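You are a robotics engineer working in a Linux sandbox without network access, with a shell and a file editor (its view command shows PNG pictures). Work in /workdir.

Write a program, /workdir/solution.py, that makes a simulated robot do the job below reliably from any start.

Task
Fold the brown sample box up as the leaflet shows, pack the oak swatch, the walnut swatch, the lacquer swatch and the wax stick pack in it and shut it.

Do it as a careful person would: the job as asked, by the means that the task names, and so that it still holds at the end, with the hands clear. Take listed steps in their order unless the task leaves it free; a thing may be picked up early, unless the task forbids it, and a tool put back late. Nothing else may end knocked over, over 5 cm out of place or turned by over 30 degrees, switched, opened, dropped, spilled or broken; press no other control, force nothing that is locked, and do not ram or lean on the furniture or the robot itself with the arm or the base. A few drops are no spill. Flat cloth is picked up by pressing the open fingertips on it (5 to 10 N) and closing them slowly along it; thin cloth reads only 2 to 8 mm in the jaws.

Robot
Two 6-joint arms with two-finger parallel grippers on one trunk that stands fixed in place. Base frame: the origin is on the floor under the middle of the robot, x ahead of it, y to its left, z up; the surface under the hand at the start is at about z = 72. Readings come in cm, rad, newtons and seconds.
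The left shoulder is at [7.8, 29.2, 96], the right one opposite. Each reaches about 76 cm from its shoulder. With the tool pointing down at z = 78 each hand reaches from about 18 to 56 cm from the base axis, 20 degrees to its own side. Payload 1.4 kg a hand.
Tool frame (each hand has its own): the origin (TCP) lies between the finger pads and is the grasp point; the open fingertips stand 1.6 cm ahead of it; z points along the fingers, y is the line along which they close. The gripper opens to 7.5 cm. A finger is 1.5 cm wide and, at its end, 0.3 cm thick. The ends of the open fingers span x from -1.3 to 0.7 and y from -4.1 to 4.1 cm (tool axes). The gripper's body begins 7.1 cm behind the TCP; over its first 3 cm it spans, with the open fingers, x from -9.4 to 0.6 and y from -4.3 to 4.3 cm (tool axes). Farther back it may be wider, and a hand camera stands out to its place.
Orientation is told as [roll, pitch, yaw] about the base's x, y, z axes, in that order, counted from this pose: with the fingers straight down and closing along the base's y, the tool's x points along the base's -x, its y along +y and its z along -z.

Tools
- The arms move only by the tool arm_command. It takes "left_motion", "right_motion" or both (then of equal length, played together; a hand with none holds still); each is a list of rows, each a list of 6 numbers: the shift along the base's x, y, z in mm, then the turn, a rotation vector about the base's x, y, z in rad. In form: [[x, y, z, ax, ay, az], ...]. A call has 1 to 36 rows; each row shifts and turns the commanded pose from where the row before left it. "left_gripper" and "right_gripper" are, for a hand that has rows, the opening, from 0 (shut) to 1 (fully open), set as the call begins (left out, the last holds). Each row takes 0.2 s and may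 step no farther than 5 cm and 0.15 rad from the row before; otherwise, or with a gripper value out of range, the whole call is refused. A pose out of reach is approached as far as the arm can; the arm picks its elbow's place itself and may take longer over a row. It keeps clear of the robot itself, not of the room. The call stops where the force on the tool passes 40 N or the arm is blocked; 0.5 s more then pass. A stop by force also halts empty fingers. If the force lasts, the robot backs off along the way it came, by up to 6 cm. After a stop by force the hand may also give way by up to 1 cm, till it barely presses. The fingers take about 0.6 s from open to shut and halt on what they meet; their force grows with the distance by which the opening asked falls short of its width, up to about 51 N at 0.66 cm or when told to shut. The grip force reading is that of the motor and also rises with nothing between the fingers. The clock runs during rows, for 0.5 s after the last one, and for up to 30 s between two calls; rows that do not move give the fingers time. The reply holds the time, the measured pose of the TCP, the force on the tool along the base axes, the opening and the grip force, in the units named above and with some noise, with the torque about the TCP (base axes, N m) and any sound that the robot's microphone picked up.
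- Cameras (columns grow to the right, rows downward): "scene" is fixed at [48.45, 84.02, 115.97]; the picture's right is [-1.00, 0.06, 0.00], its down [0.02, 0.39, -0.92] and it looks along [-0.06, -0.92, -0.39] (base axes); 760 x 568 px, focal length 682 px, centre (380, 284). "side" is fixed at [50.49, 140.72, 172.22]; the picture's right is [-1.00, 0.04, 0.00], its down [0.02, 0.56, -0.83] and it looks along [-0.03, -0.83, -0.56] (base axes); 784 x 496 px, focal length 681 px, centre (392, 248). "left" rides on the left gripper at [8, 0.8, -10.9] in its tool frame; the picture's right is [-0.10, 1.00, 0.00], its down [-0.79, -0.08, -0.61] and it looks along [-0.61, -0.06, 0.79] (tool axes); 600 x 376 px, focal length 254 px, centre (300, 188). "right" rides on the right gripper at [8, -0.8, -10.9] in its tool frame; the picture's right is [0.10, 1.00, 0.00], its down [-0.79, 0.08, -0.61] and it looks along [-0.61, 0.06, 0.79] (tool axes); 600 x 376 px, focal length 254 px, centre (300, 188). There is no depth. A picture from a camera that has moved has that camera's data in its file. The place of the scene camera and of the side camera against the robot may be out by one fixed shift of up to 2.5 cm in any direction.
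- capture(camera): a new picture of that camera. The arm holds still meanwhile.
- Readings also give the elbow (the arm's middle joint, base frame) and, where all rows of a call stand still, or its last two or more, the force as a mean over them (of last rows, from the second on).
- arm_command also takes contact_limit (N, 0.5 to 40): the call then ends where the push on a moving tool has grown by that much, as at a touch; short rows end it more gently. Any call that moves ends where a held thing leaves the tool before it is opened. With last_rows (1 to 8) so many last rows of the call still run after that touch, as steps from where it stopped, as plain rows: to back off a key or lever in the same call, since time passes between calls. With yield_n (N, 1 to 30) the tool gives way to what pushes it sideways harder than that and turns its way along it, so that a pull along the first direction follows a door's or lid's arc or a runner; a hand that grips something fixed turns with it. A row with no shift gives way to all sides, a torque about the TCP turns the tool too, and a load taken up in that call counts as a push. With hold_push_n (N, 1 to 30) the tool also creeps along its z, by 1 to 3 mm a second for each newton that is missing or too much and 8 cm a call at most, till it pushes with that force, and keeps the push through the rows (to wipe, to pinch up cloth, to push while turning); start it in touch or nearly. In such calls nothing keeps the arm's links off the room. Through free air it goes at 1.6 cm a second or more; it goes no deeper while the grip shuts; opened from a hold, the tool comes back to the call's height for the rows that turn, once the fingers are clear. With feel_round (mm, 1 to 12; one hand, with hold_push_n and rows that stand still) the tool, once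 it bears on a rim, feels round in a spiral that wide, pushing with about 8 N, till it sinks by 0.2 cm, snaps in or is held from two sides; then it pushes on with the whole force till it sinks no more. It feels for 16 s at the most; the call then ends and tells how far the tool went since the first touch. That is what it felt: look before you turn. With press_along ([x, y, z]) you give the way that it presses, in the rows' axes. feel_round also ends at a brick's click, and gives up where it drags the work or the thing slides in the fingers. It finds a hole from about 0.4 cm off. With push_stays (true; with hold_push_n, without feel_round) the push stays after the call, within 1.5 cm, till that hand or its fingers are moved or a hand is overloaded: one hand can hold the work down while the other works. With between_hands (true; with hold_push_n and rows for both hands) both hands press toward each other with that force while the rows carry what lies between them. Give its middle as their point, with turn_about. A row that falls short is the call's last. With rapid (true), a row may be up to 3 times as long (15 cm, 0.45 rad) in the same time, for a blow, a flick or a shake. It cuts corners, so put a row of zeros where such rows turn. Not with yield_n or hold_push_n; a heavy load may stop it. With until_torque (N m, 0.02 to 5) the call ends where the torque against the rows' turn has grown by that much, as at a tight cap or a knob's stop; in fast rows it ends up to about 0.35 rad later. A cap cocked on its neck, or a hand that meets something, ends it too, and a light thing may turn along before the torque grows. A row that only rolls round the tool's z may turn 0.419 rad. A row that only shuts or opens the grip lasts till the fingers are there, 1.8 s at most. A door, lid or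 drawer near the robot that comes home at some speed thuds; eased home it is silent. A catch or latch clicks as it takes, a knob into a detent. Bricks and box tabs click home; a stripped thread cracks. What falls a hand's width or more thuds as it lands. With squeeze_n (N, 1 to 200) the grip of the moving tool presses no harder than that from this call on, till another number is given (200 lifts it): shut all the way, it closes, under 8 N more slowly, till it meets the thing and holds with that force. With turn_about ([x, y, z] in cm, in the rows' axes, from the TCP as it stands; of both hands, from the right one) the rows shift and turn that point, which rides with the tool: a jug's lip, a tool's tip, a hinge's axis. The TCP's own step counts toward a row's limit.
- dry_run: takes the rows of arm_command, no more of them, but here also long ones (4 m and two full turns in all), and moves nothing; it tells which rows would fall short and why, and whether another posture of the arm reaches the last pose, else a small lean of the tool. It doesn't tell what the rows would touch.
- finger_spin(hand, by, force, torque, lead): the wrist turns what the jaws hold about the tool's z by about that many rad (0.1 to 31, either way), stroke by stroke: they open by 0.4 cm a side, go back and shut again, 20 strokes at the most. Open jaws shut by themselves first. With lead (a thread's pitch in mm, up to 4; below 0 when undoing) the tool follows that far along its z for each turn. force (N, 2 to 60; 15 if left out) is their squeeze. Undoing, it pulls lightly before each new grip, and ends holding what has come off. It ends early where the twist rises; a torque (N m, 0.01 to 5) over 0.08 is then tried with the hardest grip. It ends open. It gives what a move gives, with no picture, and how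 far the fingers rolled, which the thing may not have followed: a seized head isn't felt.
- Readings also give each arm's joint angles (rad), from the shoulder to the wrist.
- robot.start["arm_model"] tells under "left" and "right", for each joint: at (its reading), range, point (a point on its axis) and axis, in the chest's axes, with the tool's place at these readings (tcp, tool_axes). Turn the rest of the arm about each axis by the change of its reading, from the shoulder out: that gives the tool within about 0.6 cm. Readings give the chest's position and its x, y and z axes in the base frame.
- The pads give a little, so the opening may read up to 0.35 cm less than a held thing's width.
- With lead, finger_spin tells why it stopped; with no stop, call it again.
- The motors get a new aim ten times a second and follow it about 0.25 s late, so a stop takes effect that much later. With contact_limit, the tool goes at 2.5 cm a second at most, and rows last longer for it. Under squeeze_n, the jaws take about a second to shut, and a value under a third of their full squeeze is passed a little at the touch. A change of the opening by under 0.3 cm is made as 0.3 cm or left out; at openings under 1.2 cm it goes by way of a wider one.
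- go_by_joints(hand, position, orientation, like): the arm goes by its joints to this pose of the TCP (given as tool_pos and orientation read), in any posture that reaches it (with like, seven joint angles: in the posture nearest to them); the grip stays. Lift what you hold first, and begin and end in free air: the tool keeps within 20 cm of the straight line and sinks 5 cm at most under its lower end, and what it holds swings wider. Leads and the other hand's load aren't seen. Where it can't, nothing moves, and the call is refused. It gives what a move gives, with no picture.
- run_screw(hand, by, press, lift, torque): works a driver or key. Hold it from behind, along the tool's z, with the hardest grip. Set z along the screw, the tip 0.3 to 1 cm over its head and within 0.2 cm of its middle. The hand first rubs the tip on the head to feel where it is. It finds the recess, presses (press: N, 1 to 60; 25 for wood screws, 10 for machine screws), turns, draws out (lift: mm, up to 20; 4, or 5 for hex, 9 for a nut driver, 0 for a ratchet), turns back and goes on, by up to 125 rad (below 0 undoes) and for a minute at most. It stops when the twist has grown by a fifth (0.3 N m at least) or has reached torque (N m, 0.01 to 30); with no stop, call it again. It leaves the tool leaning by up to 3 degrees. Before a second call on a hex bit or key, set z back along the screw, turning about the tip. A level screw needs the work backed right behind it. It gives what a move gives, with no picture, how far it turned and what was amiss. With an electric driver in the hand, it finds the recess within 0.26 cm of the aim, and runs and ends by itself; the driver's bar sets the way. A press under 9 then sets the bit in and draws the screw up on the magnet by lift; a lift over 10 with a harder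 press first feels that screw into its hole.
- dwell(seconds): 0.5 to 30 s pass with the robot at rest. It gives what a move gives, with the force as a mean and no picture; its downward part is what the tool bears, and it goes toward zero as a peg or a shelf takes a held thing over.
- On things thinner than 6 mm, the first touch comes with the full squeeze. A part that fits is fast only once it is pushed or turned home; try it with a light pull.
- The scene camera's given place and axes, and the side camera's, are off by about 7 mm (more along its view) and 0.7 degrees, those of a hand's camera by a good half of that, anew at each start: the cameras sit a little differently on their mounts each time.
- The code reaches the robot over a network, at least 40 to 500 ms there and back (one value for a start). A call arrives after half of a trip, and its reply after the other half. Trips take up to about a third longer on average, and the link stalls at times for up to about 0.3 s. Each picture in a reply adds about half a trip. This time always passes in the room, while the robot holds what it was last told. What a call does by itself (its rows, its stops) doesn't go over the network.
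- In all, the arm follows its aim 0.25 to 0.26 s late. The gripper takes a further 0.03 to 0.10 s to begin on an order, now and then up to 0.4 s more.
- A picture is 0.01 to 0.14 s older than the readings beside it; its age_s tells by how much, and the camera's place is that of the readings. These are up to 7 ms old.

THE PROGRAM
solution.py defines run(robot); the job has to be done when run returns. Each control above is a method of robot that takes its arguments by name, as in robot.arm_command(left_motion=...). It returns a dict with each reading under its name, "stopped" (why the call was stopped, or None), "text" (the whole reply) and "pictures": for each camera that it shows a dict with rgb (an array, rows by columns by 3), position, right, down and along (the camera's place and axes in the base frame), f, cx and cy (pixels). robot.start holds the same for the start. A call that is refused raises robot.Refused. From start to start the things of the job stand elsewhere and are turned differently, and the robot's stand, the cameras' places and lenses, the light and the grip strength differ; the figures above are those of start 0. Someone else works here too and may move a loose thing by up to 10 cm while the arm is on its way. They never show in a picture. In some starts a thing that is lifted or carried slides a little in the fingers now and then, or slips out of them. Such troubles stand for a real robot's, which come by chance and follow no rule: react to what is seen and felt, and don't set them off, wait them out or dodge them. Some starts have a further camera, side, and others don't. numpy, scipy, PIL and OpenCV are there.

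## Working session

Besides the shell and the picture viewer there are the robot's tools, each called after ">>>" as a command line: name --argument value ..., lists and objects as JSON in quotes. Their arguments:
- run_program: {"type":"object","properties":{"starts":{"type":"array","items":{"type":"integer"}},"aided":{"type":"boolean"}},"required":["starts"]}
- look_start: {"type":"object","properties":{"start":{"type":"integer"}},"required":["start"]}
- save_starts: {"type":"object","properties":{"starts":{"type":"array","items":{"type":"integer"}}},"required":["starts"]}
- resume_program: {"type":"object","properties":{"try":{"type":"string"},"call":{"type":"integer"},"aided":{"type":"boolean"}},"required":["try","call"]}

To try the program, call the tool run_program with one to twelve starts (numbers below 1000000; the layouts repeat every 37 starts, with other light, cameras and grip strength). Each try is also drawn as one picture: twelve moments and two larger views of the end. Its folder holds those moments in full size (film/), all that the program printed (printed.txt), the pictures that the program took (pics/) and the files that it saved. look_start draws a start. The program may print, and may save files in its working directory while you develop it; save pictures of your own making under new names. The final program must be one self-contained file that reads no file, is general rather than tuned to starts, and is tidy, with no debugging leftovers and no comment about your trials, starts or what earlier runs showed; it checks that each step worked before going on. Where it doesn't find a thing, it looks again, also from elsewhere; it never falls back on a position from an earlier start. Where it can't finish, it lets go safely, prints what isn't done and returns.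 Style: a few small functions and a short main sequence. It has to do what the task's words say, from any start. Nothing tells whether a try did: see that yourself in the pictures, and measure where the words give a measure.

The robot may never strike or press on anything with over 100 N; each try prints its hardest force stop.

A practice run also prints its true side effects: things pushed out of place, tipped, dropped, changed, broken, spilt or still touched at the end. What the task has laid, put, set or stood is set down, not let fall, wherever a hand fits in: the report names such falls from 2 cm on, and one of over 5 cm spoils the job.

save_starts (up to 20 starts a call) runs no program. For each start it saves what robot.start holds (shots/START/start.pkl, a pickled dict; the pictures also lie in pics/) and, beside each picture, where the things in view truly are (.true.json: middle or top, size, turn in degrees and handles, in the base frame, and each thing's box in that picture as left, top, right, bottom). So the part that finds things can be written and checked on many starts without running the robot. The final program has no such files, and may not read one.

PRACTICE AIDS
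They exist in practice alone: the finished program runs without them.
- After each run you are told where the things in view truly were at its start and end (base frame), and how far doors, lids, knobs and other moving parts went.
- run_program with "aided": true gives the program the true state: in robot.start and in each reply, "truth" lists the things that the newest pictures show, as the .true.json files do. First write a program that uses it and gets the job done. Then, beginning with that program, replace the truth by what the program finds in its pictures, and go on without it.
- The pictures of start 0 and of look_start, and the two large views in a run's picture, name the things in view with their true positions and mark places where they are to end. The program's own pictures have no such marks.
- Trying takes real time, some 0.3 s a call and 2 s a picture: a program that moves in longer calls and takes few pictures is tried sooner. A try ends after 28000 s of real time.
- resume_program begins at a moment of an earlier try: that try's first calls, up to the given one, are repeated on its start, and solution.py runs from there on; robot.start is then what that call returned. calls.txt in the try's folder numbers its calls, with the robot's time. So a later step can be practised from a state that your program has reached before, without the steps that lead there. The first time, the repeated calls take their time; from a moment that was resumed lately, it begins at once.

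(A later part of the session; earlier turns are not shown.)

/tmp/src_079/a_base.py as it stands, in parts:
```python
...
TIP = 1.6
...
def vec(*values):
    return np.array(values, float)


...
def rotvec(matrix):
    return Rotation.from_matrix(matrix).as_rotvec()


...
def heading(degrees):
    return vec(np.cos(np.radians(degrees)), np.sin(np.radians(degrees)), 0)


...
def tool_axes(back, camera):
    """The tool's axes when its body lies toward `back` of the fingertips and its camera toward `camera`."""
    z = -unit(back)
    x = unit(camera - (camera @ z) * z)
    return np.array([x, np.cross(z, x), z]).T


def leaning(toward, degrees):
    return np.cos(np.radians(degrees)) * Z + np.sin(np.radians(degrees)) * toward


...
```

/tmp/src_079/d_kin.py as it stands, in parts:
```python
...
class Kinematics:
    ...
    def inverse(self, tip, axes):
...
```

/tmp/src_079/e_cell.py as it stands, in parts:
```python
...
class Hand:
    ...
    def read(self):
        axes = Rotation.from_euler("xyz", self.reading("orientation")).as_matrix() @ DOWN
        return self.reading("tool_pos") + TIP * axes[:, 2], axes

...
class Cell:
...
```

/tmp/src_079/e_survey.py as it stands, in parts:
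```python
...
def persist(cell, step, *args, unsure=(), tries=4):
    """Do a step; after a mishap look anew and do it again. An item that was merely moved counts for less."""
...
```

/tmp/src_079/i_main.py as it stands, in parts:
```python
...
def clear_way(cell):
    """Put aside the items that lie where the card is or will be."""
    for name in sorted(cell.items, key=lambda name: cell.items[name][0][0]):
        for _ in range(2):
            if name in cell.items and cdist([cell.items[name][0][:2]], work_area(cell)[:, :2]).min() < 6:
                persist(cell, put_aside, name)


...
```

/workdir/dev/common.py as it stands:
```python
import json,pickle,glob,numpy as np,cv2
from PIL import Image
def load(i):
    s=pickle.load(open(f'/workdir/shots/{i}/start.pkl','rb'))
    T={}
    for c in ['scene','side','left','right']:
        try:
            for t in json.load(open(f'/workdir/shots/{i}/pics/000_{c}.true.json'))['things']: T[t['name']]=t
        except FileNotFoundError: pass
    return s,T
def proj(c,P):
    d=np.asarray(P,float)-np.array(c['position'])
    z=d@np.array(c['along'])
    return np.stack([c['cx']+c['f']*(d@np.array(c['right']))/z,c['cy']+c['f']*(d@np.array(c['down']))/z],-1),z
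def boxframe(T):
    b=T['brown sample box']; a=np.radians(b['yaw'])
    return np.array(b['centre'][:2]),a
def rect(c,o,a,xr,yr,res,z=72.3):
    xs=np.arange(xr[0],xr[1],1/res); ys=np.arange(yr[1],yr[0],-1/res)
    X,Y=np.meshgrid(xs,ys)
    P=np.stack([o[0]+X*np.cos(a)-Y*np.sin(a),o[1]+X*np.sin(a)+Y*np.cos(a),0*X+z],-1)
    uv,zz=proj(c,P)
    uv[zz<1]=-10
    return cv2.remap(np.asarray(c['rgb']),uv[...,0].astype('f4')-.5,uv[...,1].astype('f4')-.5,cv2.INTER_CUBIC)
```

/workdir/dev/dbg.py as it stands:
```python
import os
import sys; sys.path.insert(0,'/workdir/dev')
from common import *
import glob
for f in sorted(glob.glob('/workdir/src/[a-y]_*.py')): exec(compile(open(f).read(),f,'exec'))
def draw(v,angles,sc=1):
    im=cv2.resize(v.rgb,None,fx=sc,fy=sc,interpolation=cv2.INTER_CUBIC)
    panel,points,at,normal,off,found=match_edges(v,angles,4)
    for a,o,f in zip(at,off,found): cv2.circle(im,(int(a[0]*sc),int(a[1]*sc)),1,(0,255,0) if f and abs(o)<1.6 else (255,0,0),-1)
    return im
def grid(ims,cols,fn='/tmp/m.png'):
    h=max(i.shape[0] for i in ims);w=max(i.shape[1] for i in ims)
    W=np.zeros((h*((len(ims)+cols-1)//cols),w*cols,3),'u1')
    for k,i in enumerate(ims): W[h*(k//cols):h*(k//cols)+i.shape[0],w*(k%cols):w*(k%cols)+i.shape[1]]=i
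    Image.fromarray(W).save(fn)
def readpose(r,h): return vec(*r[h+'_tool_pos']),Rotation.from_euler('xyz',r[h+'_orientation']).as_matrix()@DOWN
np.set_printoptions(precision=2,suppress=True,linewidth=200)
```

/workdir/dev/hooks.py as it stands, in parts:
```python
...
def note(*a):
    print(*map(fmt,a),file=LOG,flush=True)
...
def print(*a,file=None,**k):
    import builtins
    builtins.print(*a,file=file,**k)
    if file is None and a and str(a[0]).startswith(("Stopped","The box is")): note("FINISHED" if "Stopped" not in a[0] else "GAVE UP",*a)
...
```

View /tmp/m.png

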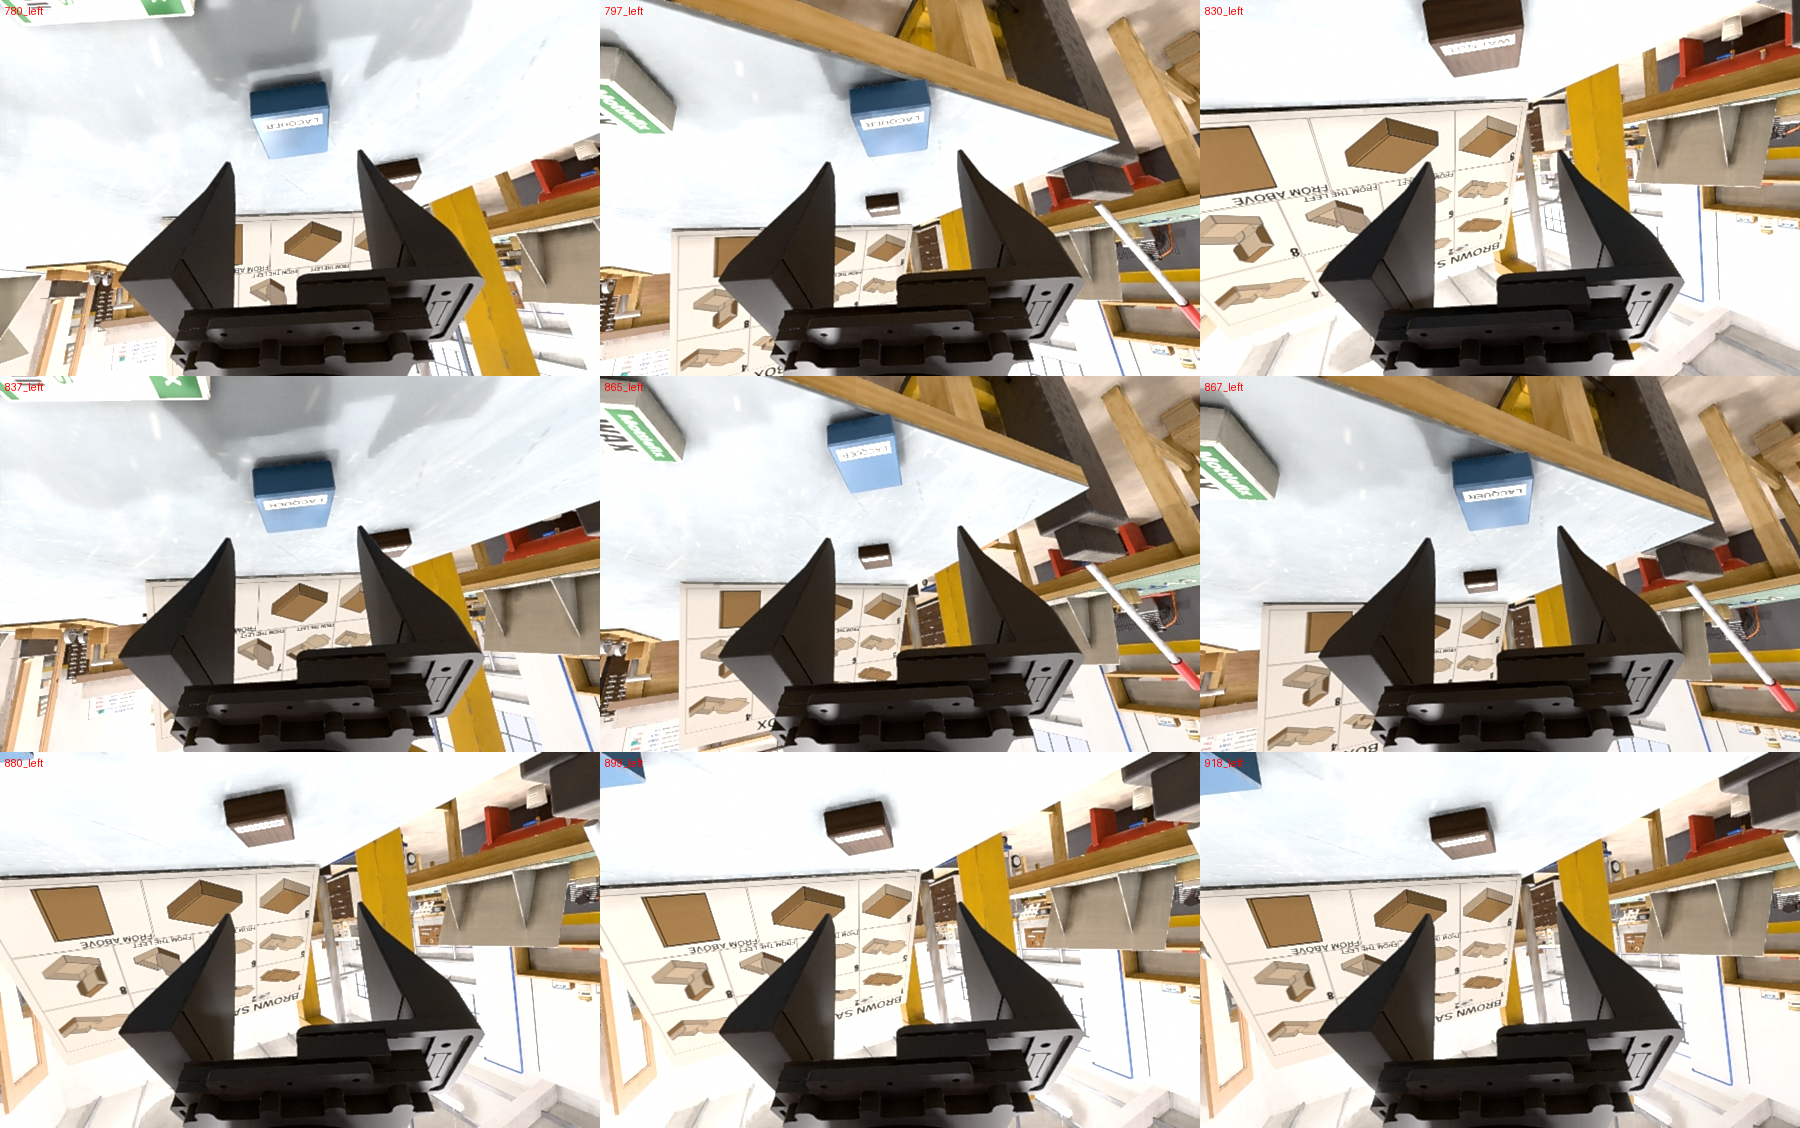

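```bash
cd /workdir; cat > /tmp/env.py <<'E'
exec(open('/workdir/dev/dbg.py').read())
S,T=load(4); K=Kinematics(S,'left')
print(K.links,K.limits,K.wrist,K.points[0],np.arctan2(*K.links[2]))
print({k:v for k,v in S['arm_model']['left'].items() if k in('range',)})
def far(lean,roll,h,bend,skew=0):
    best=None
    for r in np.arange(55,85,.1):
        tip=K.points[0]*vec(1,1,0)+r*heading(-12)+(72+h)*Z; tw=heading(168+skew)
        ax=tool_axes(leaning(tw,lean),heading(168+skew+roll) if roll not in (0,180) else tw*(1 if roll==0 else -1))
        j=K.inverse(tip,ax); lo,hi=K.limits.T
        if j[2]>=bend and np.minimum(j-lo,hi-j)[[0,1,3,4,5]].min()>0.02: best=r,j
    return best
for lean in (30,42,48,53,60,66,72,78,85):
    for roll in (0,90,-90,180):
        print(lean,roll,[None if not far(lean,roll,1.5,b) else round(far(lean,roll,1.5,b)[0],1) for b in (.55,.3,.2,.1,0.01)], far(lean,roll,1.5,.3) and far(lean,roll,1.5,.3)[1])
E
python3 /tmp/env.py; grep -h "  miss" runs/07[3-7]*/log.txt | awk '{print $3}' | sort -n | head -20 | tr '\n' ' '; ls runs | sed 's/_start.*//' | uniq -c | tail -9; grep -h "carry.* \(4[68]\|5[13]\) 1 " runs/07[3-7]*/log.txt -H | cut -c1-140
```

```text
[[ 2.    4.09]
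 [ 0.   26.4 ]
 [-6.   24.49]
 [ 0.    7.41]] [[-2.58  3.02]
 [-1.54  2.06]
 [ 0.03  3.05]
 [-1.54  1.54]
 [ 0.03  3.11]
 [-2.06  2.06]] [ -4.4    0.01 -18.23] [ 6.   30.   91.91] -0.2402453384723837
{'range': [[-2.58309, 3.01942], [-1.53589, 2.05949], [0.0, 0.0], [0.03491, 3.05433], [-1.53589, 1.53589], [0.03491, 3.10669], [-2.05949, 2.05949]]}
30 0 [np.float64(61.9), np.float64(62.5), np.float64(84.9), np.float64(84.9), np.float64(84.9)] [ 0.21  1.47  0.36  0.78  1.57 -0.  ]
30 90 [np.float64(65.6), np.float64(66.2), np.float64(84.9), np.float64(84.9), np.float64(84.9)] [0.13 1.53 0.34 0.75 1.53 1.5 ]
30 -90 [np.float64(65.6), np.float64(66.2), np.float64(84.9), np.float64(84.9), np.float64(84.9)] [ 0.29  1.53  0.33  0.75  1.61 -1.5 ]
30 180 [None, None, None, None, None] None
42 0 [np.float64(66.8), np.float64(67.4), np.float64(84.9), np.float64(84.9), np.float64(84.9)] [ 0.21  1.52  0.37  0.52  1.57 -0.  ]
42 90 [np.float64(69.8), np.float64(70.4), np.float64(84.9), np.float64(84.9), np.float64(84.9)] [0.13 1.58 0.36 0.47 1.52 1.51]
42 -90 [np.float64(69.8), np.float64(70.4), np.float64(84.9), np.float64(84.9), np.float64(84.9)] [ 0.28  1.58  0.35  0.47  1.62 -1.51]
42 180 [None, None, None, None, None] None
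48 0 [np.float64(69.0), np.float64(69.6), np.float64(84.9), np.float64(84.9), np.float64(84.9)] [ 0.21  1.55  0.36  0.39  1.57 -0.  ]
48 90 [np.float64(71.6), np.float64(72.2), np.float64(84.9), np.float64(84.9), np.float64(84.9)] [0.13 1.64 0.3  0.36 1.52 1.52]
48 -90 [np.float64(71.5), np.float64(72.1), np.float64(84.9), np.float64(84.9), np.float64(84.9)] [ 0.28  1.61  0.38  0.32  1.63 -1.52]
48 180 [None, None, None, None, None] None
53 0 [np.float64(70.7), np.float64(71.3), np.float64(84.9), np.float64(84.9), np.float64(84.9)] [ 0.21  1.61  0.3   0.3   1.57 -0.  ]
53 90 [np.float64(72.8), np.float64(73.4), np.float64(84.9), np.float64(84.9), np.float64(84.9)] [0.13 1.67 0.32 0.23 1.51 1.53]
53 -90 [np.float64(72.8), np.float64(73.4), np.float64(84.9), np.float64(84.9), np.float64(84.9)] [ 0.28  1.67  0.32  0.23  1.63 -1.53]
53 180 [None, None, None, None, None] None
60 0 [np.float64(72.6), np.float64(73.2), np.float64(84.9), np.float64(84.9), np.float64(84.9)] [ 0.21  1.63  0.36  0.11  1.57 -0.  ]
60 90 [np.float64(74.1), np.float64(74.7), np.float64(84.9), np.float64(84.9), np.float64(84.9)] [0.13 1.72 0.32 0.06 1.51 1.53]
60 -90 [np.float64(74.1), np.float64(74.7), np.float64(84.9), np.float64(84.9), np.float64(84.9)] [ 0.28  1.72  0.32  0.06  1.64 -1.53]
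60 180 [None, None, None, None, None] None
66 0 [np.float64(73.9), np.float64(74.5), np.float64(84.9), np.float64(84.9), np.float64(84.9)] [ 0.21  1.66  0.38 -0.05  1.57 -0.  ]
66 90 [np.float64(74.8), np.float64(75.4), np.float64(84.9), np.float64(84.9), np.float64(84.9)] [ 0.13  1.77  0.32 -0.1   1.5   1.54]
66 -90 [np.float64(74.8), np.float64(75.4), np.float64(84.9), np.float64(84.9), np.float64(84.9)] [ 0.28  1.77  0.32 -0.1   1.64 -1.54]
66 180 [None, None, None, None, None] None
72 0 [np.float64(74.9), np.float64(75.5), np.float64(84.9), np.float64(84.9), np.float64(84.9)] [ 0.21  1.72  0.35 -0.19  1.57 -0.  ]
72 90 [np.float64(75.0), np.float64(75.7), np.float64(84.9), np.float64(84.9), np.float64(84.9)] [ 0.13  1.82  0.31 -0.25  1.5   1.55]
72 -90 [np.float64(75.0), np.float64(75.7), np.float64(84.9), np.float64(84.9), np.float64(84.9)] [ 0.28  1.82  0.31 -0.25  1.64 -1.55]
72 180 [None, None, None, None, None] None
78 0 [np.float64(75.5), np.float64(76.1), np.float64(84.9), np.float64(84.9), np.float64(84.9)] [ 0.21  1.78  0.33 -0.33  1.57 -0.  ]
78 90 [np.float64(74.9), np.float64(75.5), np.float64(84.9), np.float64(84.9), np.float64(84.9)] [ 0.13  1.85  0.36 -0.43  1.5   1.55]
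78 -90 [np.float64(74.9), np.float64(75.5), np.float64(84.9), np.float64(84.9), np.float64(84.9)] [ 0.29  1.85  0.36 -0.43  1.65 -1.55]
78 180 [None, None, None, None, None] None
85 0 [np.float64(75.6), np.float64(76.2), np.float64(84.9), np.float64(84.9), np.float64(84.9)] [ 0.21  1.83  0.34 -0.52  1.57 -0.  ]
85 90 [np.float64(74.1), np.float64(74.8), np.float64(84.9), np.float64(84.9), np.float64(84.9)] [ 0.13  1.94  0.32 -0.6   1.49  1.56]
85 -90 [np.float64(74.1), np.float64(74.8), np.float64(84.9), np.float64(84.9), np.float64(84.9)] [ 0.29  1.93  0.32 -0.6   1.65 -1.56]
85 180 [None, None, None, None, None] None
0.71 0.76 0.77 0.8 0.8 0.83 0.84 0.84 0.85 0.87 0.88 0.89 0.9 0.9 0.91 0.92 0.92 0.92 0.92 0.93      12 071
     12 072
      4 073
      3 074
      3 075
      1 076
     12 077
     12 078
     12 079
runs/073_start41/log.txt:--- carry oak swatch left 194 46 1 1.2 [-24.4,-10.99,0.0] -261.38 2
runs/074_start41/log.txt:--- carry oak swatch left 194 46 1 1.2 [-24.43,-10.99,0.0] -261.38 2
runs/075_start41/log.txt:--- carry oak swatch left 194 46 1 1.2 [-24.44,-11.03,0.0] -261.37 2
runs/077_start82/log.txt:--- carry walnut swatch left 74 53 1 2.3 [-19.32,-14.34,0.0] -113.57 3
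runs/077_start89/log.txt:--- carry wax stick pack left -16 53 1 2.3 [-17.03,-22.86,0.0] -14.51 3
runs/077_start92/log.txt:--- carry walnut swatch left 180 46 1 1.2 [-12.15,-20.86,0.0] -208.64 3
runs/077_start92/log.txt:--- carry walnut swatch left 256 46 1 1.2 [-12.15,-20.86,0.0] -284.64 3
runs/077_start92/log.txt:--- carry walnut swatch left 194 46 1 1.2 [-12.15,-20.86,0.0] -222.64 3
runs/077_start93/log.txt:--- carry lacquer swatch left 270 53 1 2.6 [-24.47,-30.48,0.0] -286.36 3
runs/077_start95/log.txt:--- carry wax stick pack right 244 48 1 0.8 [26.56,58.04,0.0] -307.38 3
```

```bash
cd /workdir; sed -n 1,215p src/f_fold.py
```

```text
# ---- Ways to work on the card ----

LOW = 42
SIDES = ("sideR", "sideL")
SQUARE = dict.fromkeys(SIDES, 92)
LOCKED = {**dict.fromkeys(SIDES + ("fearR", "fearL", "front"), 90.0), "inner": 180.0}
WORK_PLACES = list(product(product((34, 37, 40, 43), (-9, -13, -17, -21)), range(-120, -221, -10)))
STATIONS = (((36, -9), -172), ((40, -11), -213), ((40, -13), -170))
UPRIGHT = (90, 75, 105, 60, 120, 48, 132)
HOLDING_LEANS = ((12, 0), (26, 0), (30, 35), (30, -35), (38, 0), (24, 65), (36, 45))
TILTS = (0, 15, -15, 30, -30, 42, -42, 52, -52)


def distance_to(cell, place):
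    """How far the box is from a place and heading; a quarter of a cm counts for a degree."""
    return np.linalg.norm(place[0] - cell.origin[:2]) + abs(wrap(place[1] - cell.yaw)) / 4


def work_place(cell, plan):
    """The nearest other place to which the box can be slid so that a plan works out."""
    card = card_points(cell.angles)[::9]
    for place in sorted(WORK_PLACES, key=partial(distance_to, cell)):
        if distance_to(cell, place) > 2.5 and max(cell.angles[side] for side in SIDES) > LOW:
            with cell.supposing(origin=vec(*place[0], TABLE), turn=turn_z(place[1]), margin=0.1):
                fits = cell.supported(np.zeros(3), 4) and cell.room_round(card) > -1.5 and plan()
            if fits and len(plan_slide(cell, sliding_way(cell, *place))[0]) > 6:
                return place


def make_room(cell, plan):
    """Slide the box, or else put an item aside, so that a plan works out. Returns whether there was a way to."""
    place = work_place(cell, plan)
    if place:
        note("--- arrange", plan.func.__name__, *place)  # dev
        steer(cell, *place)
        return True
    with cell.table.ignoring_items():
        hindered = cell.items and plan()
    if hindered:
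        put_aside(cell, min(cell.items, key=lambda name: cdist([cell.item(name)[0]], card_points(cell.angles)).min()))
    return bool(hindered)


def arrange(cell, plans, what):
    """Plan a step, by the first of the ways to plan it that works out, if need be after making room for it.

    If an arm has stalled twice, room is made first.
    """
    if cell.stalls > 1:
        cell.stalls = 0
        make_room(cell, plans[0])
    for plan in plans:
        found = plan()
        for _ in range(3):
            if found or not make_room(cell, plan):
                break
            found = plan()
        if found:
            return found
    for margin, plan in product((0, -0.05), plans):
        with cell.supposing(margin=margin):
            found = plan()
        if found:
            note("--- arrange tight", margin)  # dev
            return found
    raise Failed(f"the hands cannot reach the {what}")


class Flap:
    """A panel's hinge as it lies now: a point on it, the way out when flat, the way up, and the way along."""

    def __init__(self, angles, name):
        turn, shift = panel_frames({**angles, name: 0})[name]
        _, point, out, outline = PANELS[name]
        self.point, self.out, self.up = turn @ point + shift, turn @ out, turn @ Z
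        self.along = turn @ np.abs(np.cross(Z, out))
        self.length = ((outline - point[:2]) @ out[:2]).max()
        self.upright = abs(self.along[2]) > 0.5
        self.along *= np.sign(self.along[2]) if self.upright else 1
        self.name, self.now = name, angles[name]
        self.low = self.now < LOW and not self.upright and self.point[2] < 1
        self.taken = float(np.clip(self.now + 33, 48, 62)) if self.low else self.now

    def way(self, angle):
        return np.cos(np.radians(angle)) * self.out + np.sin(np.radians(angle)) * self.up

    def at(self, angle, radius, along=0.0, inward=0.0):
        return self.point + radius * self.way(angle) + along * self.along + inward * self.way(angle + 90)

    def axes(self, angle, tilt, side):
        """Tool axes in the flap's plane, tilted along the hinge; side tells toward which end the camera looks."""
        cos, sin, way = np.cos(np.radians(tilt)), np.sin(np.radians(tilt)), self.way(angle)
        return tool_axes(cos * way + sin * self.along, side * (cos * self.along - sin * way))

    def grip(self, angle, along, tilt, side):
        """The pose that holds the flap by its faces."""
        return self.at(angle, 0.62 * self.length, along), self.axes(angle, tilt, side)

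    def grips(self, angles, *how):
        tip, axes = self.grip(0, *how)
        turns = Rotation.from_rotvec(np.outer(angles, np.cross(self.out, self.up)), degrees=True).as_matrix()
        return list(zip(turns @ (tip - self.point) + self.point, turns @ axes))


def finger_pose(tip, axes, width, toward):
    """The pose that puts the fingertip on that side at a place."""
    return tip - width / 2 * axes[:, 1] * np.sign(axes[:, 1] @ toward), axes


def resting(most):
    """The angle to which a crease springs back after it was held for a while."""
    return 0.59 * most


def pinch_path(hand, flap, along, side, press=28):
    """Poses that roll the open hand about its inner fingertip, which presses on the card next to a flap."""
    pivot, span = flap.at(0, flap.length - 6.9, along, CARD / 2), 6.9
    path = [finger_pose(pivot + lift * Z, flap.axes(86.5, 0, side), span + 0.9, -flap.out) for lift in (1.4, -0.3)]
    for lean, slack in ((-3.5, 0.9), (-3.5, 0.2), (-1, 0.1), (6, 0), (15, -0.3), (24, -0.8), (31, -1.5), (37, -1.9)):
        pose = finger_pose(pivot, flap.axes(90 + lean, 0, side), span + slack, -flap.out)
        path.append(hand.pushing(pose, -press * Z, pivot - pose[0]))
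    return path


def plan_pinch(cell, name, places, facing=1.0):
    """How many poses of a pinch can be taken, and how; a hand that rolls toward its shoulder has less hold."""
    flap, card, ways = Flap(cell.angles, name), card_points(cell.angles), []
    for hand, along, side in product((cell.right, cell.left), places, (1, -1)):
        if -flap.out @ hand.toward_shoulder(flap.at(0, 0, along)) <= facing:
            path = pinch_path(hand, flap, along, side, 0)
            count = hand.follows(path)
            count = count >= 9 and hand.follows(pinch_path(hand, flap, along, side)[:count])
            if count >= 9:
                meets = any(hand_meets((tip + 0.5 * Z, axes), 7.5, card[card[:, 2] > 1.5], 0.5) for tip, axes in path[3:count:2])
                ways.append((count - 2 * meets - 1.5 * cell.tried["pinch", name, hand.name, along, side],
                             (count, hand, along, side)))
    return max(ways, key=lambda way: way[0], default=(0, None))[1]


def pinch_lift(cell, name, places):
    """Crease a flat flap so that its edge stays off the table."""
    count, hand, along, side = arrange(cell, [partial(plan_pinch, cell, name, places, facing) for facing in (0.57, 1.0)], name)
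    note("--- pinch", name, hand.name, along, side, count)  # dev
    cell.tried["pinch", name, hand.name, along, side] += 1
    cell.other(hand).park()
    flap = Flap(cell.angles, name)
    tip, axes = pinch_path(hand, flap, along, side)[0]
    hand.travel((tip + 5 * Z, axes), 7.5)
    hand.look(0.4)
    hand.move([(tip, axes)])
    hand.trim()
    hand.touch((tip, axes))
    path = pinch_path(hand, flap, along, side)[:count]
    with suppress(Failed):
        hand.move(path[1:3], step=1.2, settle=1)
        hand.ease(30)
        hand.move(path[3:4], 0, squeeze_n=21, settle=5)
        where(hand, "shut", name)  # dev
        hand.move(path[4:], turn=0.06, settle=1)
    where(hand, "rolled", name)  # dev
    if hand.width > 2.8:
        cell.wait(20)
        where(hand, "held", name)  # dev
        cell.angles[name] = max(cell.angles[name], 25 if flap.length < 4.2 else 19)
    else:
        cell.angles[name] += 2
    with suppress(Failed):
        hand.move([hand.pushing(hand.pose, -8 * Z)], 7.5, settle=1)
    hand.move([(tip + 0.3 * Z - 0.5 * flap.out, flap.axes(105, 0, side)), (tip + 5 * Z, axes)], 7.5)
    hand.look(1.2, **{name: 10})


def holding_path(hand, spot, lean, swing, turn, press=20):
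    toward = turn_z(swing) @ hand.toward_shoulder(spot)
    pose = spot, tool_axes(leaning(toward, lean), turn_z(turn) @ toward)
    pressed = hand.pushing(pose, -press * Z) if press and hand.reaches([pose], 0) else pose
    return [(spot + 7 * Z, pose[1]), (spot + 1.2 * Z, pose[1]), pose, pressed]


def hold_beside(holder, spots, room):
    """A way to press on the card at one of the spots, clear of the room that the other arm takes."""
    card, best = card_points(holder.cell.angles), (1.8, None)
    room = room[np.unique(np.round(room / 1.2), axis=0, return_index=True)[1]]
    for (lean, swing), spot, turn in product(HOLDING_LEANS, spots, (0, 45, -45, 85, -85)):
        hold = vec(*spot, CARD), lean, swing, turn
        pose = holding_path(holder, *hold, 0)[2]
        if (holder.cell.supported(hold[0], 2) and gap(holder.room([pose], 0), room) > best[0]
                and not hand_meets(pose, 0, card[card[:, 2] > 0.8], 0.6)):
            path = holding_path(holder, *hold)
            clear = holder.reaches(path, 0) and gap(holder.room(path[2:], 0), room)
            if clear > 4.5:
                return hold
            best = (clear, hold) if clear > best[0] else best
    return best[1]


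def hold_down(holder, hold):
    holder.cell.other(holder).park()
    holder.travel(holding_path(holder, *hold)[0], 0)
    holder.look(0.3)
    holder.move(holding_path(holder, *hold)[1:2], step=1.5)
    holder.touch(holding_path(holder, *hold)[2], CARD)
    holder.move(holding_path(holder, *hold)[3:], step=1.5, settle=1)
    where(holder, "holding", "-")  # dev


def approach(flap, along, tilt, side):
    """Poses that bring the fingers, 3 cm open, round a flap's edge; under a low flap, one slides along the table."""
    tip, axes = flap.grip(flap.taken, along, tilt, side)
    if not flap.low:
        return [(tip - back * axes[:, 2], axes) for back in (5.5, 3, 0)]
    edge, low = flap.at(flap.now, flap.length, along), 0.3 + 0.45 * abs(np.sin(np.radians(tilt)))
    slope = flap.way(flap.taken) / flap.way(flap.taken)[2]
    under = edge - (edge[2] - low) * slope
    outside = under + 1.05 * np.linalg.norm(slope) * flap.out
```

```bash
cd /workdir; cat > dev/x22.py <<'E'
def job(robot):
    cell=Cell(robot)
    persist(cell,survey,tries=2)
    hand=cell.left
    for r in (72,73,74,74.5,75,75.5):
        tip=hand.arm.points[0]*vec(1,1,0)+r*heading(-12)+74*Z; ax=tool_axes(leaning(heading(168),64),heading(258))
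        t0,a0=hand.read()
        row=np.r_[10*(tip-TIP*ax[:,2]-t0+TIP*a0[:,2]),rotvec(ax@a0.T)]
        note('DRY',r,hand.arm.inverse(tip,ax),robot.r.dry_run(left_motion=[row.tolist()])['text'][:300])
    clear_way(cell)
E
dev/mk2 dev/x22.py
```

```text
(no output)
```

>>> run_program --starts '[116]' --aided true

```text
start 116: the program ran to its end; ended at 143 s after 78 calls; force stops 0; side effects: none; picture: runs/080_start116/film.png
truly, at the start (base frame, cm): brown sample box middle [50.5, -28.6, 72.1], turned -138.0 degrees; oak swatch middle [49.5, 0.0, 72.9], turned 42.0 degrees; brown sample box inside top [50.6, -28.8, 72.3], turned -138.0 degrees; walnut swatch middle [59.4, 9.2, 72.9], turned -100.0 degrees; lacquer swatch middle [59.1, -2.7, 72.9], turned 119.0 degrees; wax stick pack middle [45.1, 6.7, 72.9], turned 152.0 degrees; brown sample box right front ear middle [35.4, -28.4, 72.1], turned to -0.0 degrees (shut 90.0, open 0.0); brown sample box inner wall middle [40.2, -17.2, 72.1], turned to 0.0 degrees (shut 90.0, open 0.0); brown sample box wall top middle [41.9, -19.2, 72.1], turned to -0.0 degrees (shut 90.0, open 0.0); brown sample box front wall middle [43.7, -21.2, 72.1], turned to -0.0 degrees (shut 90.0, open 0.0); brown sample box right side middle [42.3, -36.0, 72.1], turned to 0.0 degrees (shut 90.0, open 0.0); brown sample box left front ear middle [51.8, -13.7, 72.1], turned to -0.0 degrees (shut 90.0, open 0.0); brown sample box right back ear middle [49.0, -43.4, 72.1], turned to 0.0 degrees (shut 90.0, open 0.0); brown sample box left side middle [58.6, -21.2, 72.1], turned to 0.0 degrees (shut 90.0, open 0.0); brown sample box back wall middle [57.2, -36.1, 72.1], turned to -0.0 degrees (shut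 90.0, open 0.0); brown sample box left back ear middle [65.3, -28.6, 72.1], turned to 0.0 degrees (shut 90.0, open 0.0)
truly, at the end (base frame, cm): brown sample box middle [50.5, -28.6, 72.1], turned -138.0 degrees; oak swatch middle [50.7, 13.3, 72.9], turned 67.0 degrees; brown sample box inside top [50.6, -28.8, 72.3], turned -138.0 degrees; walnut swatch middle [59.4, 9.2, 72.9], turned -100.0 degrees; lacquer swatch middle [62.9, 18.7, 72.9], turned 165.0 degrees; wax stick pack middle [41.7, -60.0, 72.9], turned 50.0 degrees; brown sample box right front ear middle [35.4, -28.4, 72.1], turned to -0.0 degrees (shut 90.0, open 0.0); leaflet middle [83.7, -9.0, 85.3], turned -135.0 degrees; brown sample box left front ear middle [51.8, -13.7, 72.1], turned to -0.0 degrees (shut 90.0, open 0.0); brown sample box right side middle [42.3, -36.0, 72.1], turned to 0.0 degrees (shut 90.0, open 0.0); brown sample box right back ear middle [49.0, -43.4, 72.1], turned to 0.0 degrees (shut 90.0, open 0.0); watch pillow middle [2.8, -62.2, 73.9], turned -45.0 degrees; brown sample box front wall middle [43.7, -21.2, 72.1], turned to -0.0 degrees (shut 90.0, open 0.0); brown sample box left side middle [58.6, -21.2, 72.1], turned to 0.0 degrees (shut 90.0, open 0.0); brown sample box wall top middle [41.9, -19.2, 72.1], turned to -0.0 degrees (shut 90.0, open 0.0); brown sample box inner wall middle [40.2, -17.2, 72.1], turned to 0.0 degrees (shut 90.0, open 0.0)
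truly, parts that move: brown sample box right front ear turns from 90 (shut) to 0 (open) degrees: -0 at the start, -0 to -0 on the way, -0 at the end; brown sample box inner wall turns from 90 (shut) to 0 (open) degrees: 0 at the start, 0 to 0 on the way, 0 at the end; brown sample box wall top turns from 90 (shut) to 0 (open) degrees: -0 at the start, -0 to -0 on the way, -0 at the end; brown sample box front wall turns from 90 (shut) to 0 (open) degrees: -0 at the start, -0 to -0 on the way, -0 at the end; brown sample box right side turns from 90 (shut) to 0 (open) degrees: 0 at the start, 0 to 0 on the way, 0 at the end; brown sample box left front ear turns from 90 (shut) to 0 (open) degrees: -0 at the start, -0 to -0 on the way, -0 at the end; brown sample box right back ear turns from 90 (shut) to 0 (open) degrees: 0 at the start, 0 to 0 on the way, 0 at the end; brown sample box left side turns from 90 (shut) to 0 (open) degrees: 0 at the start, 0 to 0 on the way, 0 at the end
```

```bash
cd /workdir; cut -c1-330 runs/080_start116/log.txt; sed -n '/^def sliding_way/,/^def fold_flap/p' src/f_fold.py | head -90
```

```text
located 9 5 [51.08,-28.52] -137.11 boxerr [0.5,-0.3] -0.9  TRUE 
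items True oak [49.8,0.1] wal [59.6,9.6] lac [59.4,-2.4] wax [45.1,6.8]
DRY 72 [0.13,1.45,0.96,-0.38,1.5,1.54] every row is in reach
DRY 73 [0.13,1.5,0.84,-0.31,1.5,1.54] every row is in reach
DRY 74 [0.13,1.56,0.69,-0.23,1.5,1.54] every row is in reach
DRY 74.5 [0.13,1.61,0.6,-0.18,1.5,1.54] every row is in reach
DRY 75 [0.13,1.67,0.47,-0.11,1.5,1.54] every row is in reach
DRY 75.5 [0.14,1.78,0.24,0.01,1.5,1.54] left hand would fall short: row 1 (row 1: the arm is stretched; short by 0.5 cm and 0.017 rad; no clear posture reaches the last pose from here)
--- carry wax stick pack right 270 22 1 0 [28.08,16.88,0.0] -352.7 3
  sight 12 wax stick pack [0.3,0.4,0.1] 2.33 0.99
  trim 14 [-0.2,-0.09,-0.21] [0.25,-0.08,-0.04] [-0.2,-0.2,0.3]
  sight 15 wax stick pack [-0.1,-0.1,0.0] 0.02 1.0
  trim 16 [-0.2,-0.09,-0.21] [0.11,-0.03,0.02] [-0.2,0.1,0.0]
  picked 18 r tip [-20.1,-29.8,0.3] w 3.92 g 13 F [-1,0,0]  boxerr [0.5,-0.3] -0.9
  miss [-0.22,-0.02,-0.26] 1.0
  trim 22 [0.0,0.0,0.0] [0.05,-0.06,-0.22] [0.0,-0.2,-0.3]
  over 23 r tip [27.9,17.3,1.4] w 3.92 g 13 F [0,1,0]  boxerr [0.5,-0.3] -0.9
  set 24 r tip [27.9,17.2,0.5] w 3.92 g 13 F [0,0,2]  boxerr [0.5,-0.3] -0.9
  lies [27.6,17.4,1.0] 8
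--- carry oak swatch left 270 12 1 0 [-27.52,-29.74,0.0] -334.69 2
  sight 29 oak swatch [0.6,1.6,0.8] 1.27 0.99
  trim 34 [0.05,0.49,0.68] [0.15,-0.68,-1.3] [-0.8,-0.0,0.3]
  sight 35 oak swatch [-0.7,-5.0,0.6] -0.31 0.68
!!! FAILED 35 put_aside oak swatch the oak swatch was moved
--- carry oak swatch left 270 12 1 0 [-27.52,-29.74,0.0] -334.69 2
  sight 37 oak swatch [-0.5,-0.3,0.7] -1.59 0.97
  trim 39 [-0.12,-0.09,-0.37] [0.03,-0.07,-0.11] [-0.5,-0.3,-0.0]
  sight 40 oak swatch [0.1,0.0,0.7] 0.2 0.98
  trim 43 [0.16,-0.01,-0.2] [0.0,-0.02,0.17] [-0.1,-0.2,0.3]
  picked 45 l tip [-18.9,-25.3,1.0] w 4.47 g 13 F [0,1,0]  boxerr [0.5,-0.3] -0.9
  miss [0.07,0.02,-0.12] 1.24
  trim 49 [0.04,-0.11,-0.44] [-0.07,0.08,0.11] [-0.1,-0.1,0.4]
  over 50 l tip [-27.6,-29.6,1.3] w 4.44 g 13 F [1,-1,2]  boxerr [0.5,-0.3] -0.9
  set 51 l tip [-27.6,-29.5,1.1] w 4.47 g 14 F [1,-2,6]  boxerr [0.5,-0.3] -0.9
  lies [-27.6,-30.8,0.9] 24
--- carry lacquer swatch left 180 42 1 0 [-44.48,-30.37,0.0] -228.9 2
  sight 55 lacquer swatch [0.4,2.5,0.8] -4.25 0.93
  trim 56 [0.0,0.0,0.0] [0.18,0.09,-0.14] [-0.1,-0.0,-0.6]
  sight 57 lacquer swatch [0.5,-0.2,0.8] 4.2 0.95
  trim 58 [0.0,0.0,0.0] [0.12,0.15,0.02] [-0.1,0.2,0.2]
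  picked 60 l tip [-23.1,-10.1,2.1] w 5.54 g 10 F [0,0,2]  boxerr [0.5,-0.3] -0.9
  miss [-0.28,0.34,0.56] 0.71
  trim 64 [-0.18,-0.12,-0.14] [-0.11,0.01,0.07] [0.2,0.1,0.5]
  over 65 l tip [-45.3,-29.6,2.0] w 5.54 g 11 F [0,-1,2]  boxerr [0.5,-0.3] -0.9
  blocked place
  trim 68 [0.0,0.0,0.0] [-0.08,0.16,-0.0] [0.2,0.2,0.1]
  over 69 l tip [-41.0,-25.1,2.1] w 5.54 g 10 F [0,-1,2]  boxerr [0.5,-0.3] -0.9
  set 70 l tip [-41.4,-24.7,2.0] w 5.51 g 10 F [1,-2,4]  boxerr [0.5,-0.3] -0.9
  lies [-40.8,-26.8,0.9] -57
END 
def sliding_way(cell, spot, yaw):
    """Shifts and turns (box frame) that lead the box to a place and heading, in a bow round what stands on the table."""
    shift, swing = (vec(*spot, TABLE) - cell.origin) @ cell.turn * vec(1, 1, 0), wrap(yaw - cell.yaw)
    card = card_points(cell.angles)[::9]

    def way(bow):
        return [(share * shift + np.sin(np.pi * share) * bow, share * swing) for share in np.linspace(0, 1, 11)]

    def cost(bow):
        return np.linalg.norm(bow) + sum(max(1 - cell.room_round(card @ turn_z(turn).T + place), 0)
                                         + 3 * (not cell.supported(place, 4))
                                         for place, turn in way(bow))

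    return way(min((size * heading(toward) for size in (0, 4, 8) for toward in range(0, 360, 45)), key=cost))


def sliding_path(pose, way):
    """The poses that take the gripped box along a way; the pads and the card give by a few degrees."""
    return [(turn_z(swing) @ pose[0] + shift + 0.5 * Z, turn_z(swing + np.clip(swing, -4, 4)) @ pose[1]) for shift, swing in way]


def plan_slide(cell, way):
    """The grip on a side that takes the box farthest along a way, after that part of the way."""
    best = [], None, None, None
    for tilt, name, hand, along, side in product(TILTS, SIDES, (cell.right, cell.left), (3, -3, 6, -6), (-1, 1)):
        flap = Flap(cell.angles, name)
        if len(best[0]) < len(way) and flap.now > LOW and hand.reaches(approach(flap, along, tilt, side), 3):
            pose = flap.grip(flap.now, along, tilt, side)
            count = hand.follows(sliding_path(pose, way), 3)
            if count > len(best[0]) and not hand_meets(pose, 3, card_points(cell.angles, [name])):
                best = way[:count], hand, name, (along, tilt, side)
    return best


def slide(hand, way):
    cell, (tip, axes) = hand.cell, hand.pose
    hand.move(sliding_path((tip, axes), way), step=1.2, turn=0.05, settle=1)
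    hand.trim(0.6, 4, vec(1, 1, 0))
    turn = turn_z(np.degrees(rotvec(hand.pose[1] @ axes.T)[2]) - np.clip(way[-1][1], -4, 4))
    cell.origin, cell.turn = cell.in_base((hand.pose[0] - turn @ tip) * vec(1, 1, 0)), cell.turn @ turn
    hand.relax()


def steer(cell, spot, yaw):
    """Slide the box to a place and heading, by a raised side."""
    for attempt in range(4):
        if distance_to(cell, (spot, yaw)) < 2.5 + attempt / 2:
            return
        way, hand, name, how = plan_slide(cell, sliding_way(cell, spot, yaw))
        if len(way) < 3:
            raise Failed("the box cannot be moved to where both hands reach it")
        note("--- steer", name, hand.name, len(way), *how, "to", spot, yaw, "room", min(cell.room_round(card_points(cell.angles) @ turn_z(t).T + p) for p, t in way))  # dev
        cell.other(hand).park()
        take_flap(hand, name, *how)
        slide(hand, way[1:])
        where(hand, "steered", name)  # dev
        let_go(hand)


def follow(hand, route, **options):
    """Go along a route of poses, each with its opening and the force that it takes."""
    for pose, width, force in route:
        with suppress(Slipped):
            hand.move([hand.pushing(pose, force)], width, **options)
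        where(hand, "route", *WATCH)  # dev


def lifting_route(angles, *how):
    """The inner wall, held by its faces, draws the front wall up and lets it down again."""
    route = [(pose, 3, np.zeros(3)) for pose in approach(Flap(angles, "inner"), *how)[:1]]
    for front, bend, pull in ((15, 5, 1), (35, -5, 3), (52, -22, 5), (65, -33, 6), (45, -15, 2), (30, 0, 0)):
        pose = Flap({**angles, "front": front}, "inner").grip(angles["inner"] + bend, *how)
        route.append((pose, 0, pull * Flap(angles, "front").way(front + 90)))
    return route


def hold_during(hand, route, along):
    """If the hand can follow the route: how the other one can hold the box meanwhile, in line with the push."""
    if can_follow(hand, route):
        room = np.concatenate([hand.room([pose, hand.pushing(pose, force)], width) for pose, width, force in route])
        return hold_beside(hand.cell.other(hand), [(along, 1), (along, 3.5), (along - 2, 4), (along, 5)], room)


def plan_lift(cell):
    for tilt, hand, side in product(TILTS[:7], (cell.left, cell.right), (1, -1)):
        hold = hold_during(hand, lifting_route(cell.angles, 0, tilt, side), 0)
        if hold:
            return hand, (0, tilt, side), hold
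```

```bash
cd /workdir; cat > solution.py <<'E'
def run(robot):
    print(robot.start["text"])
    for hand, side in (("left", 1), ("right", -1)):
        try:
            r = robot.go_by_joints(hand=hand, position=[23, 40 * side, 100.6], orientation=[0, 0, 0])
            print(r["stopped"], r[hand + "_tool_pos"], r[hand + "_orientation"], r[hand + "_joint angles"], r["t"])
        except robot.Refused as reason:
            print("refused", reason)
E
```

```text
(no output)
```

>>> resume_program --try "079_start116" --call 89

```text
start 116: the program ran to its end; ended at 180 s after 2 calls; force stops 0; side effects: none; picture: runs/081_start116/film.png
truly, at the start (base frame, cm): brown sample box middle [50.5, -28.6, 72.1], turned -138.0 degrees; oak swatch middle [49.5, 0.0, 72.9], turned 42.0 degrees; brown sample box inside top [50.6, -28.8, 72.3], turned -138.0 degrees; walnut swatch middle [59.4, 9.2, 72.9], turned -100.0 degrees; lacquer swatch middle [59.1, -2.7, 72.9], turned 119.0 degrees; wax stick pack middle [45.1, 6.7, 72.9], turned 152.0 degrees; brown sample box right front ear middle [35.4, -28.4, 72.1], turned to -0.0 degrees (shut 90.0, open 0.0); brown sample box inner wall middle [40.2, -17.2, 72.1], turned to 0.0 degrees (shut 90.0, open 0.0); brown sample box wall top middle [41.9, -19.2, 72.1], turned to -0.0 degrees (shut 90.0, open 0.0); brown sample box front wall middle [43.7, -21.2, 72.1], turned to -0.0 degrees (shut 90.0, open 0.0); brown sample box right side middle [42.3, -36.0, 72.1], turned to 0.0 degrees (shut 90.0, open 0.0); brown sample box left front ear middle [51.8, -13.7, 72.1], turned to -0.0 degrees (shut 90.0, open 0.0); brown sample box right back ear middle [49.0, -43.4, 72.1], turned to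 0.0 degrees (shut 90.0, open 0.0); brown sample box left side middle [58.6, -21.2, 72.1], turned to 0.0 degrees (shut 90.0, open 0.0); brown sample box back wall middle [57.2, -36.1, 72.1], turned to -0.0 degrees (shut 90.0, open 0.0); brown sample box left back ear middle [65.3, -28.6, 72.1], turned to 0.0 degrees (shut 90.0, open 0.0)
truly, at the end (base frame, cm): brown sample box middle [50.5, -28.6, 72.1], turned -138.0 degrees; oak swatch middle [50.3, 13.0, 72.9], turned 67.0 degrees; brown sample box inside top [50.6, -28.8, 72.3], turned -138.0 degrees; walnut swatch middle [59.4, 9.2, 72.9], turned -100.0 degrees; lacquer swatch middle [60.2, -4.0, 72.9], turned 124.0 degrees; wax stick pack middle [41.6, -60.0, 72.9], turned 50.0 degrees; brown sample box right front ear middle [35.4, -28.4, 72.1], turned to -0.0 degrees (shut 90.0, open 0.0); brown sample box right side middle [42.3, -36.0, 72.1], turned to 0.0 degrees (shut 90.0, open 0.0); brown sample box right back ear middle [49.0, -43.4, 72.1], turned to 0.0 degrees (shut 90.0, open 0.0); watch pillow middle [2.8, -62.2, 73.9], turned -45.0 degrees; brown sample box front wall middle [43.7, -21.2, 72.1], turned to -0.0 degrees (shut 90.0, open 0.0); brown sample box wall top middle [41.9, -19.2, 72.1], turned to -0.0 degrees (shut 90.0, open 0.0); brown sample box inner wall middle [40.2, -17.2, 72.1], turned to 0.0 degrees (shut 90.0, open 0.0); watch pillow middle [10.6, -70.0, 73.9], turned -45.0 degrees; brown sample box back wall middle [57.2, -36.1, 72.1], turned to -0.0 degrees (shut 90.0, open 0.0)
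truly, parts that move: brown sample box right front ear turns from 90 (shut) to 0 (open) degrees: -0 at the start, -0 to -0 on the way, -0 at the end; brown sample box inner wall turns from 90 (shut) to 0 (open) degrees: 0 at the start, 0 to 0 on the way, 0 at the end; brown sample box wall top turns from 90 (shut) to 0 (open) degrees: -0 at the start, -0 to -0 on the way, -0 at the end; brown sample box front wall turns from 90 (shut) to 0 (open) degrees: -0 at the start, -0 to -0 on the way, -0 at the end; brown sample box right side turns from 90 (shut) to 0 (open) degrees: 0 at the start, 0 to 0 on the way, 0 at the end; brown sample box left front ear turns from 90 (shut) to 0 (open) degrees: -0 at the start, -0 to -0 on the way, -0 at the end; brown sample box right back ear turns from 90 (shut) to 0 (open) degrees: 0 at the start, 0 to 0 on the way, 0 at the end; brown sample box left side turns from 90 (shut) to 0 (open) degrees: 0 at the start, 0 to 0 on the way, 0 at the end
t: 176.9
left_tool_pos: [57.17, 38.5, 100.86]
left_orientation: [0.11, -0.457, -0.136]
left_contact_force: [-2.2, -0.5, -2.0]
left_wrist_torque: [0.01, 0.07, 0.01]
left_gripper_width: 7.51
left_grasp_force: 0.0
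left_joint angles: [-0.148, 1.103, 0.0, 0.003, 1.566, 1.552, -0.255]
left_elbow: [31.29, 33.8, 107.9]
left hand out of reach, approached as far as the arm can: row 1 (row 1: joint 3, 4 at its end (1 is at the shoulder); short by 2.3 cm and 0.035 rad)
right_tool_pos: [23.03, -39.97, 100.63]
right_orientation: [-0.005, -0.002, -0.004]
right_contact_force: [-0.9, 0.6, 0.0]
right_wrist_torque: [-0.01, 0.03, 0.01]
right_gripper_width: 7.51
right_grasp_force: 0.0
right_joint angles: [-0.433, -0.134, 0.0, 1.845, 1.428, 1.574, -0.431]
right_elbow: [4.58, -29.39, 122.22]
left joints allow a turn about the tool's z of: [0.0, -0.349]
chest position: [-0.0, 0.0, 95.99]
chest axes: [[1.0, 0.0, 0.0], [0.0, 1.0, 0.0], [0.0, 0.0, 1.0]]
stops so far: 1
None [23.49, 40.14, 100.52] [0.014, -0.037, 0.002] [-0.436, -0.147, 0.0, 1.855, 1.395, 1.567, -0.435] 179.1
None [23.03, -39.97, 100.63] [-0.005, -0.002, -0.004] [-0.435, -0.134, 0.0, 1.845, 1.428, 1.574, -0.431] 180.1
```

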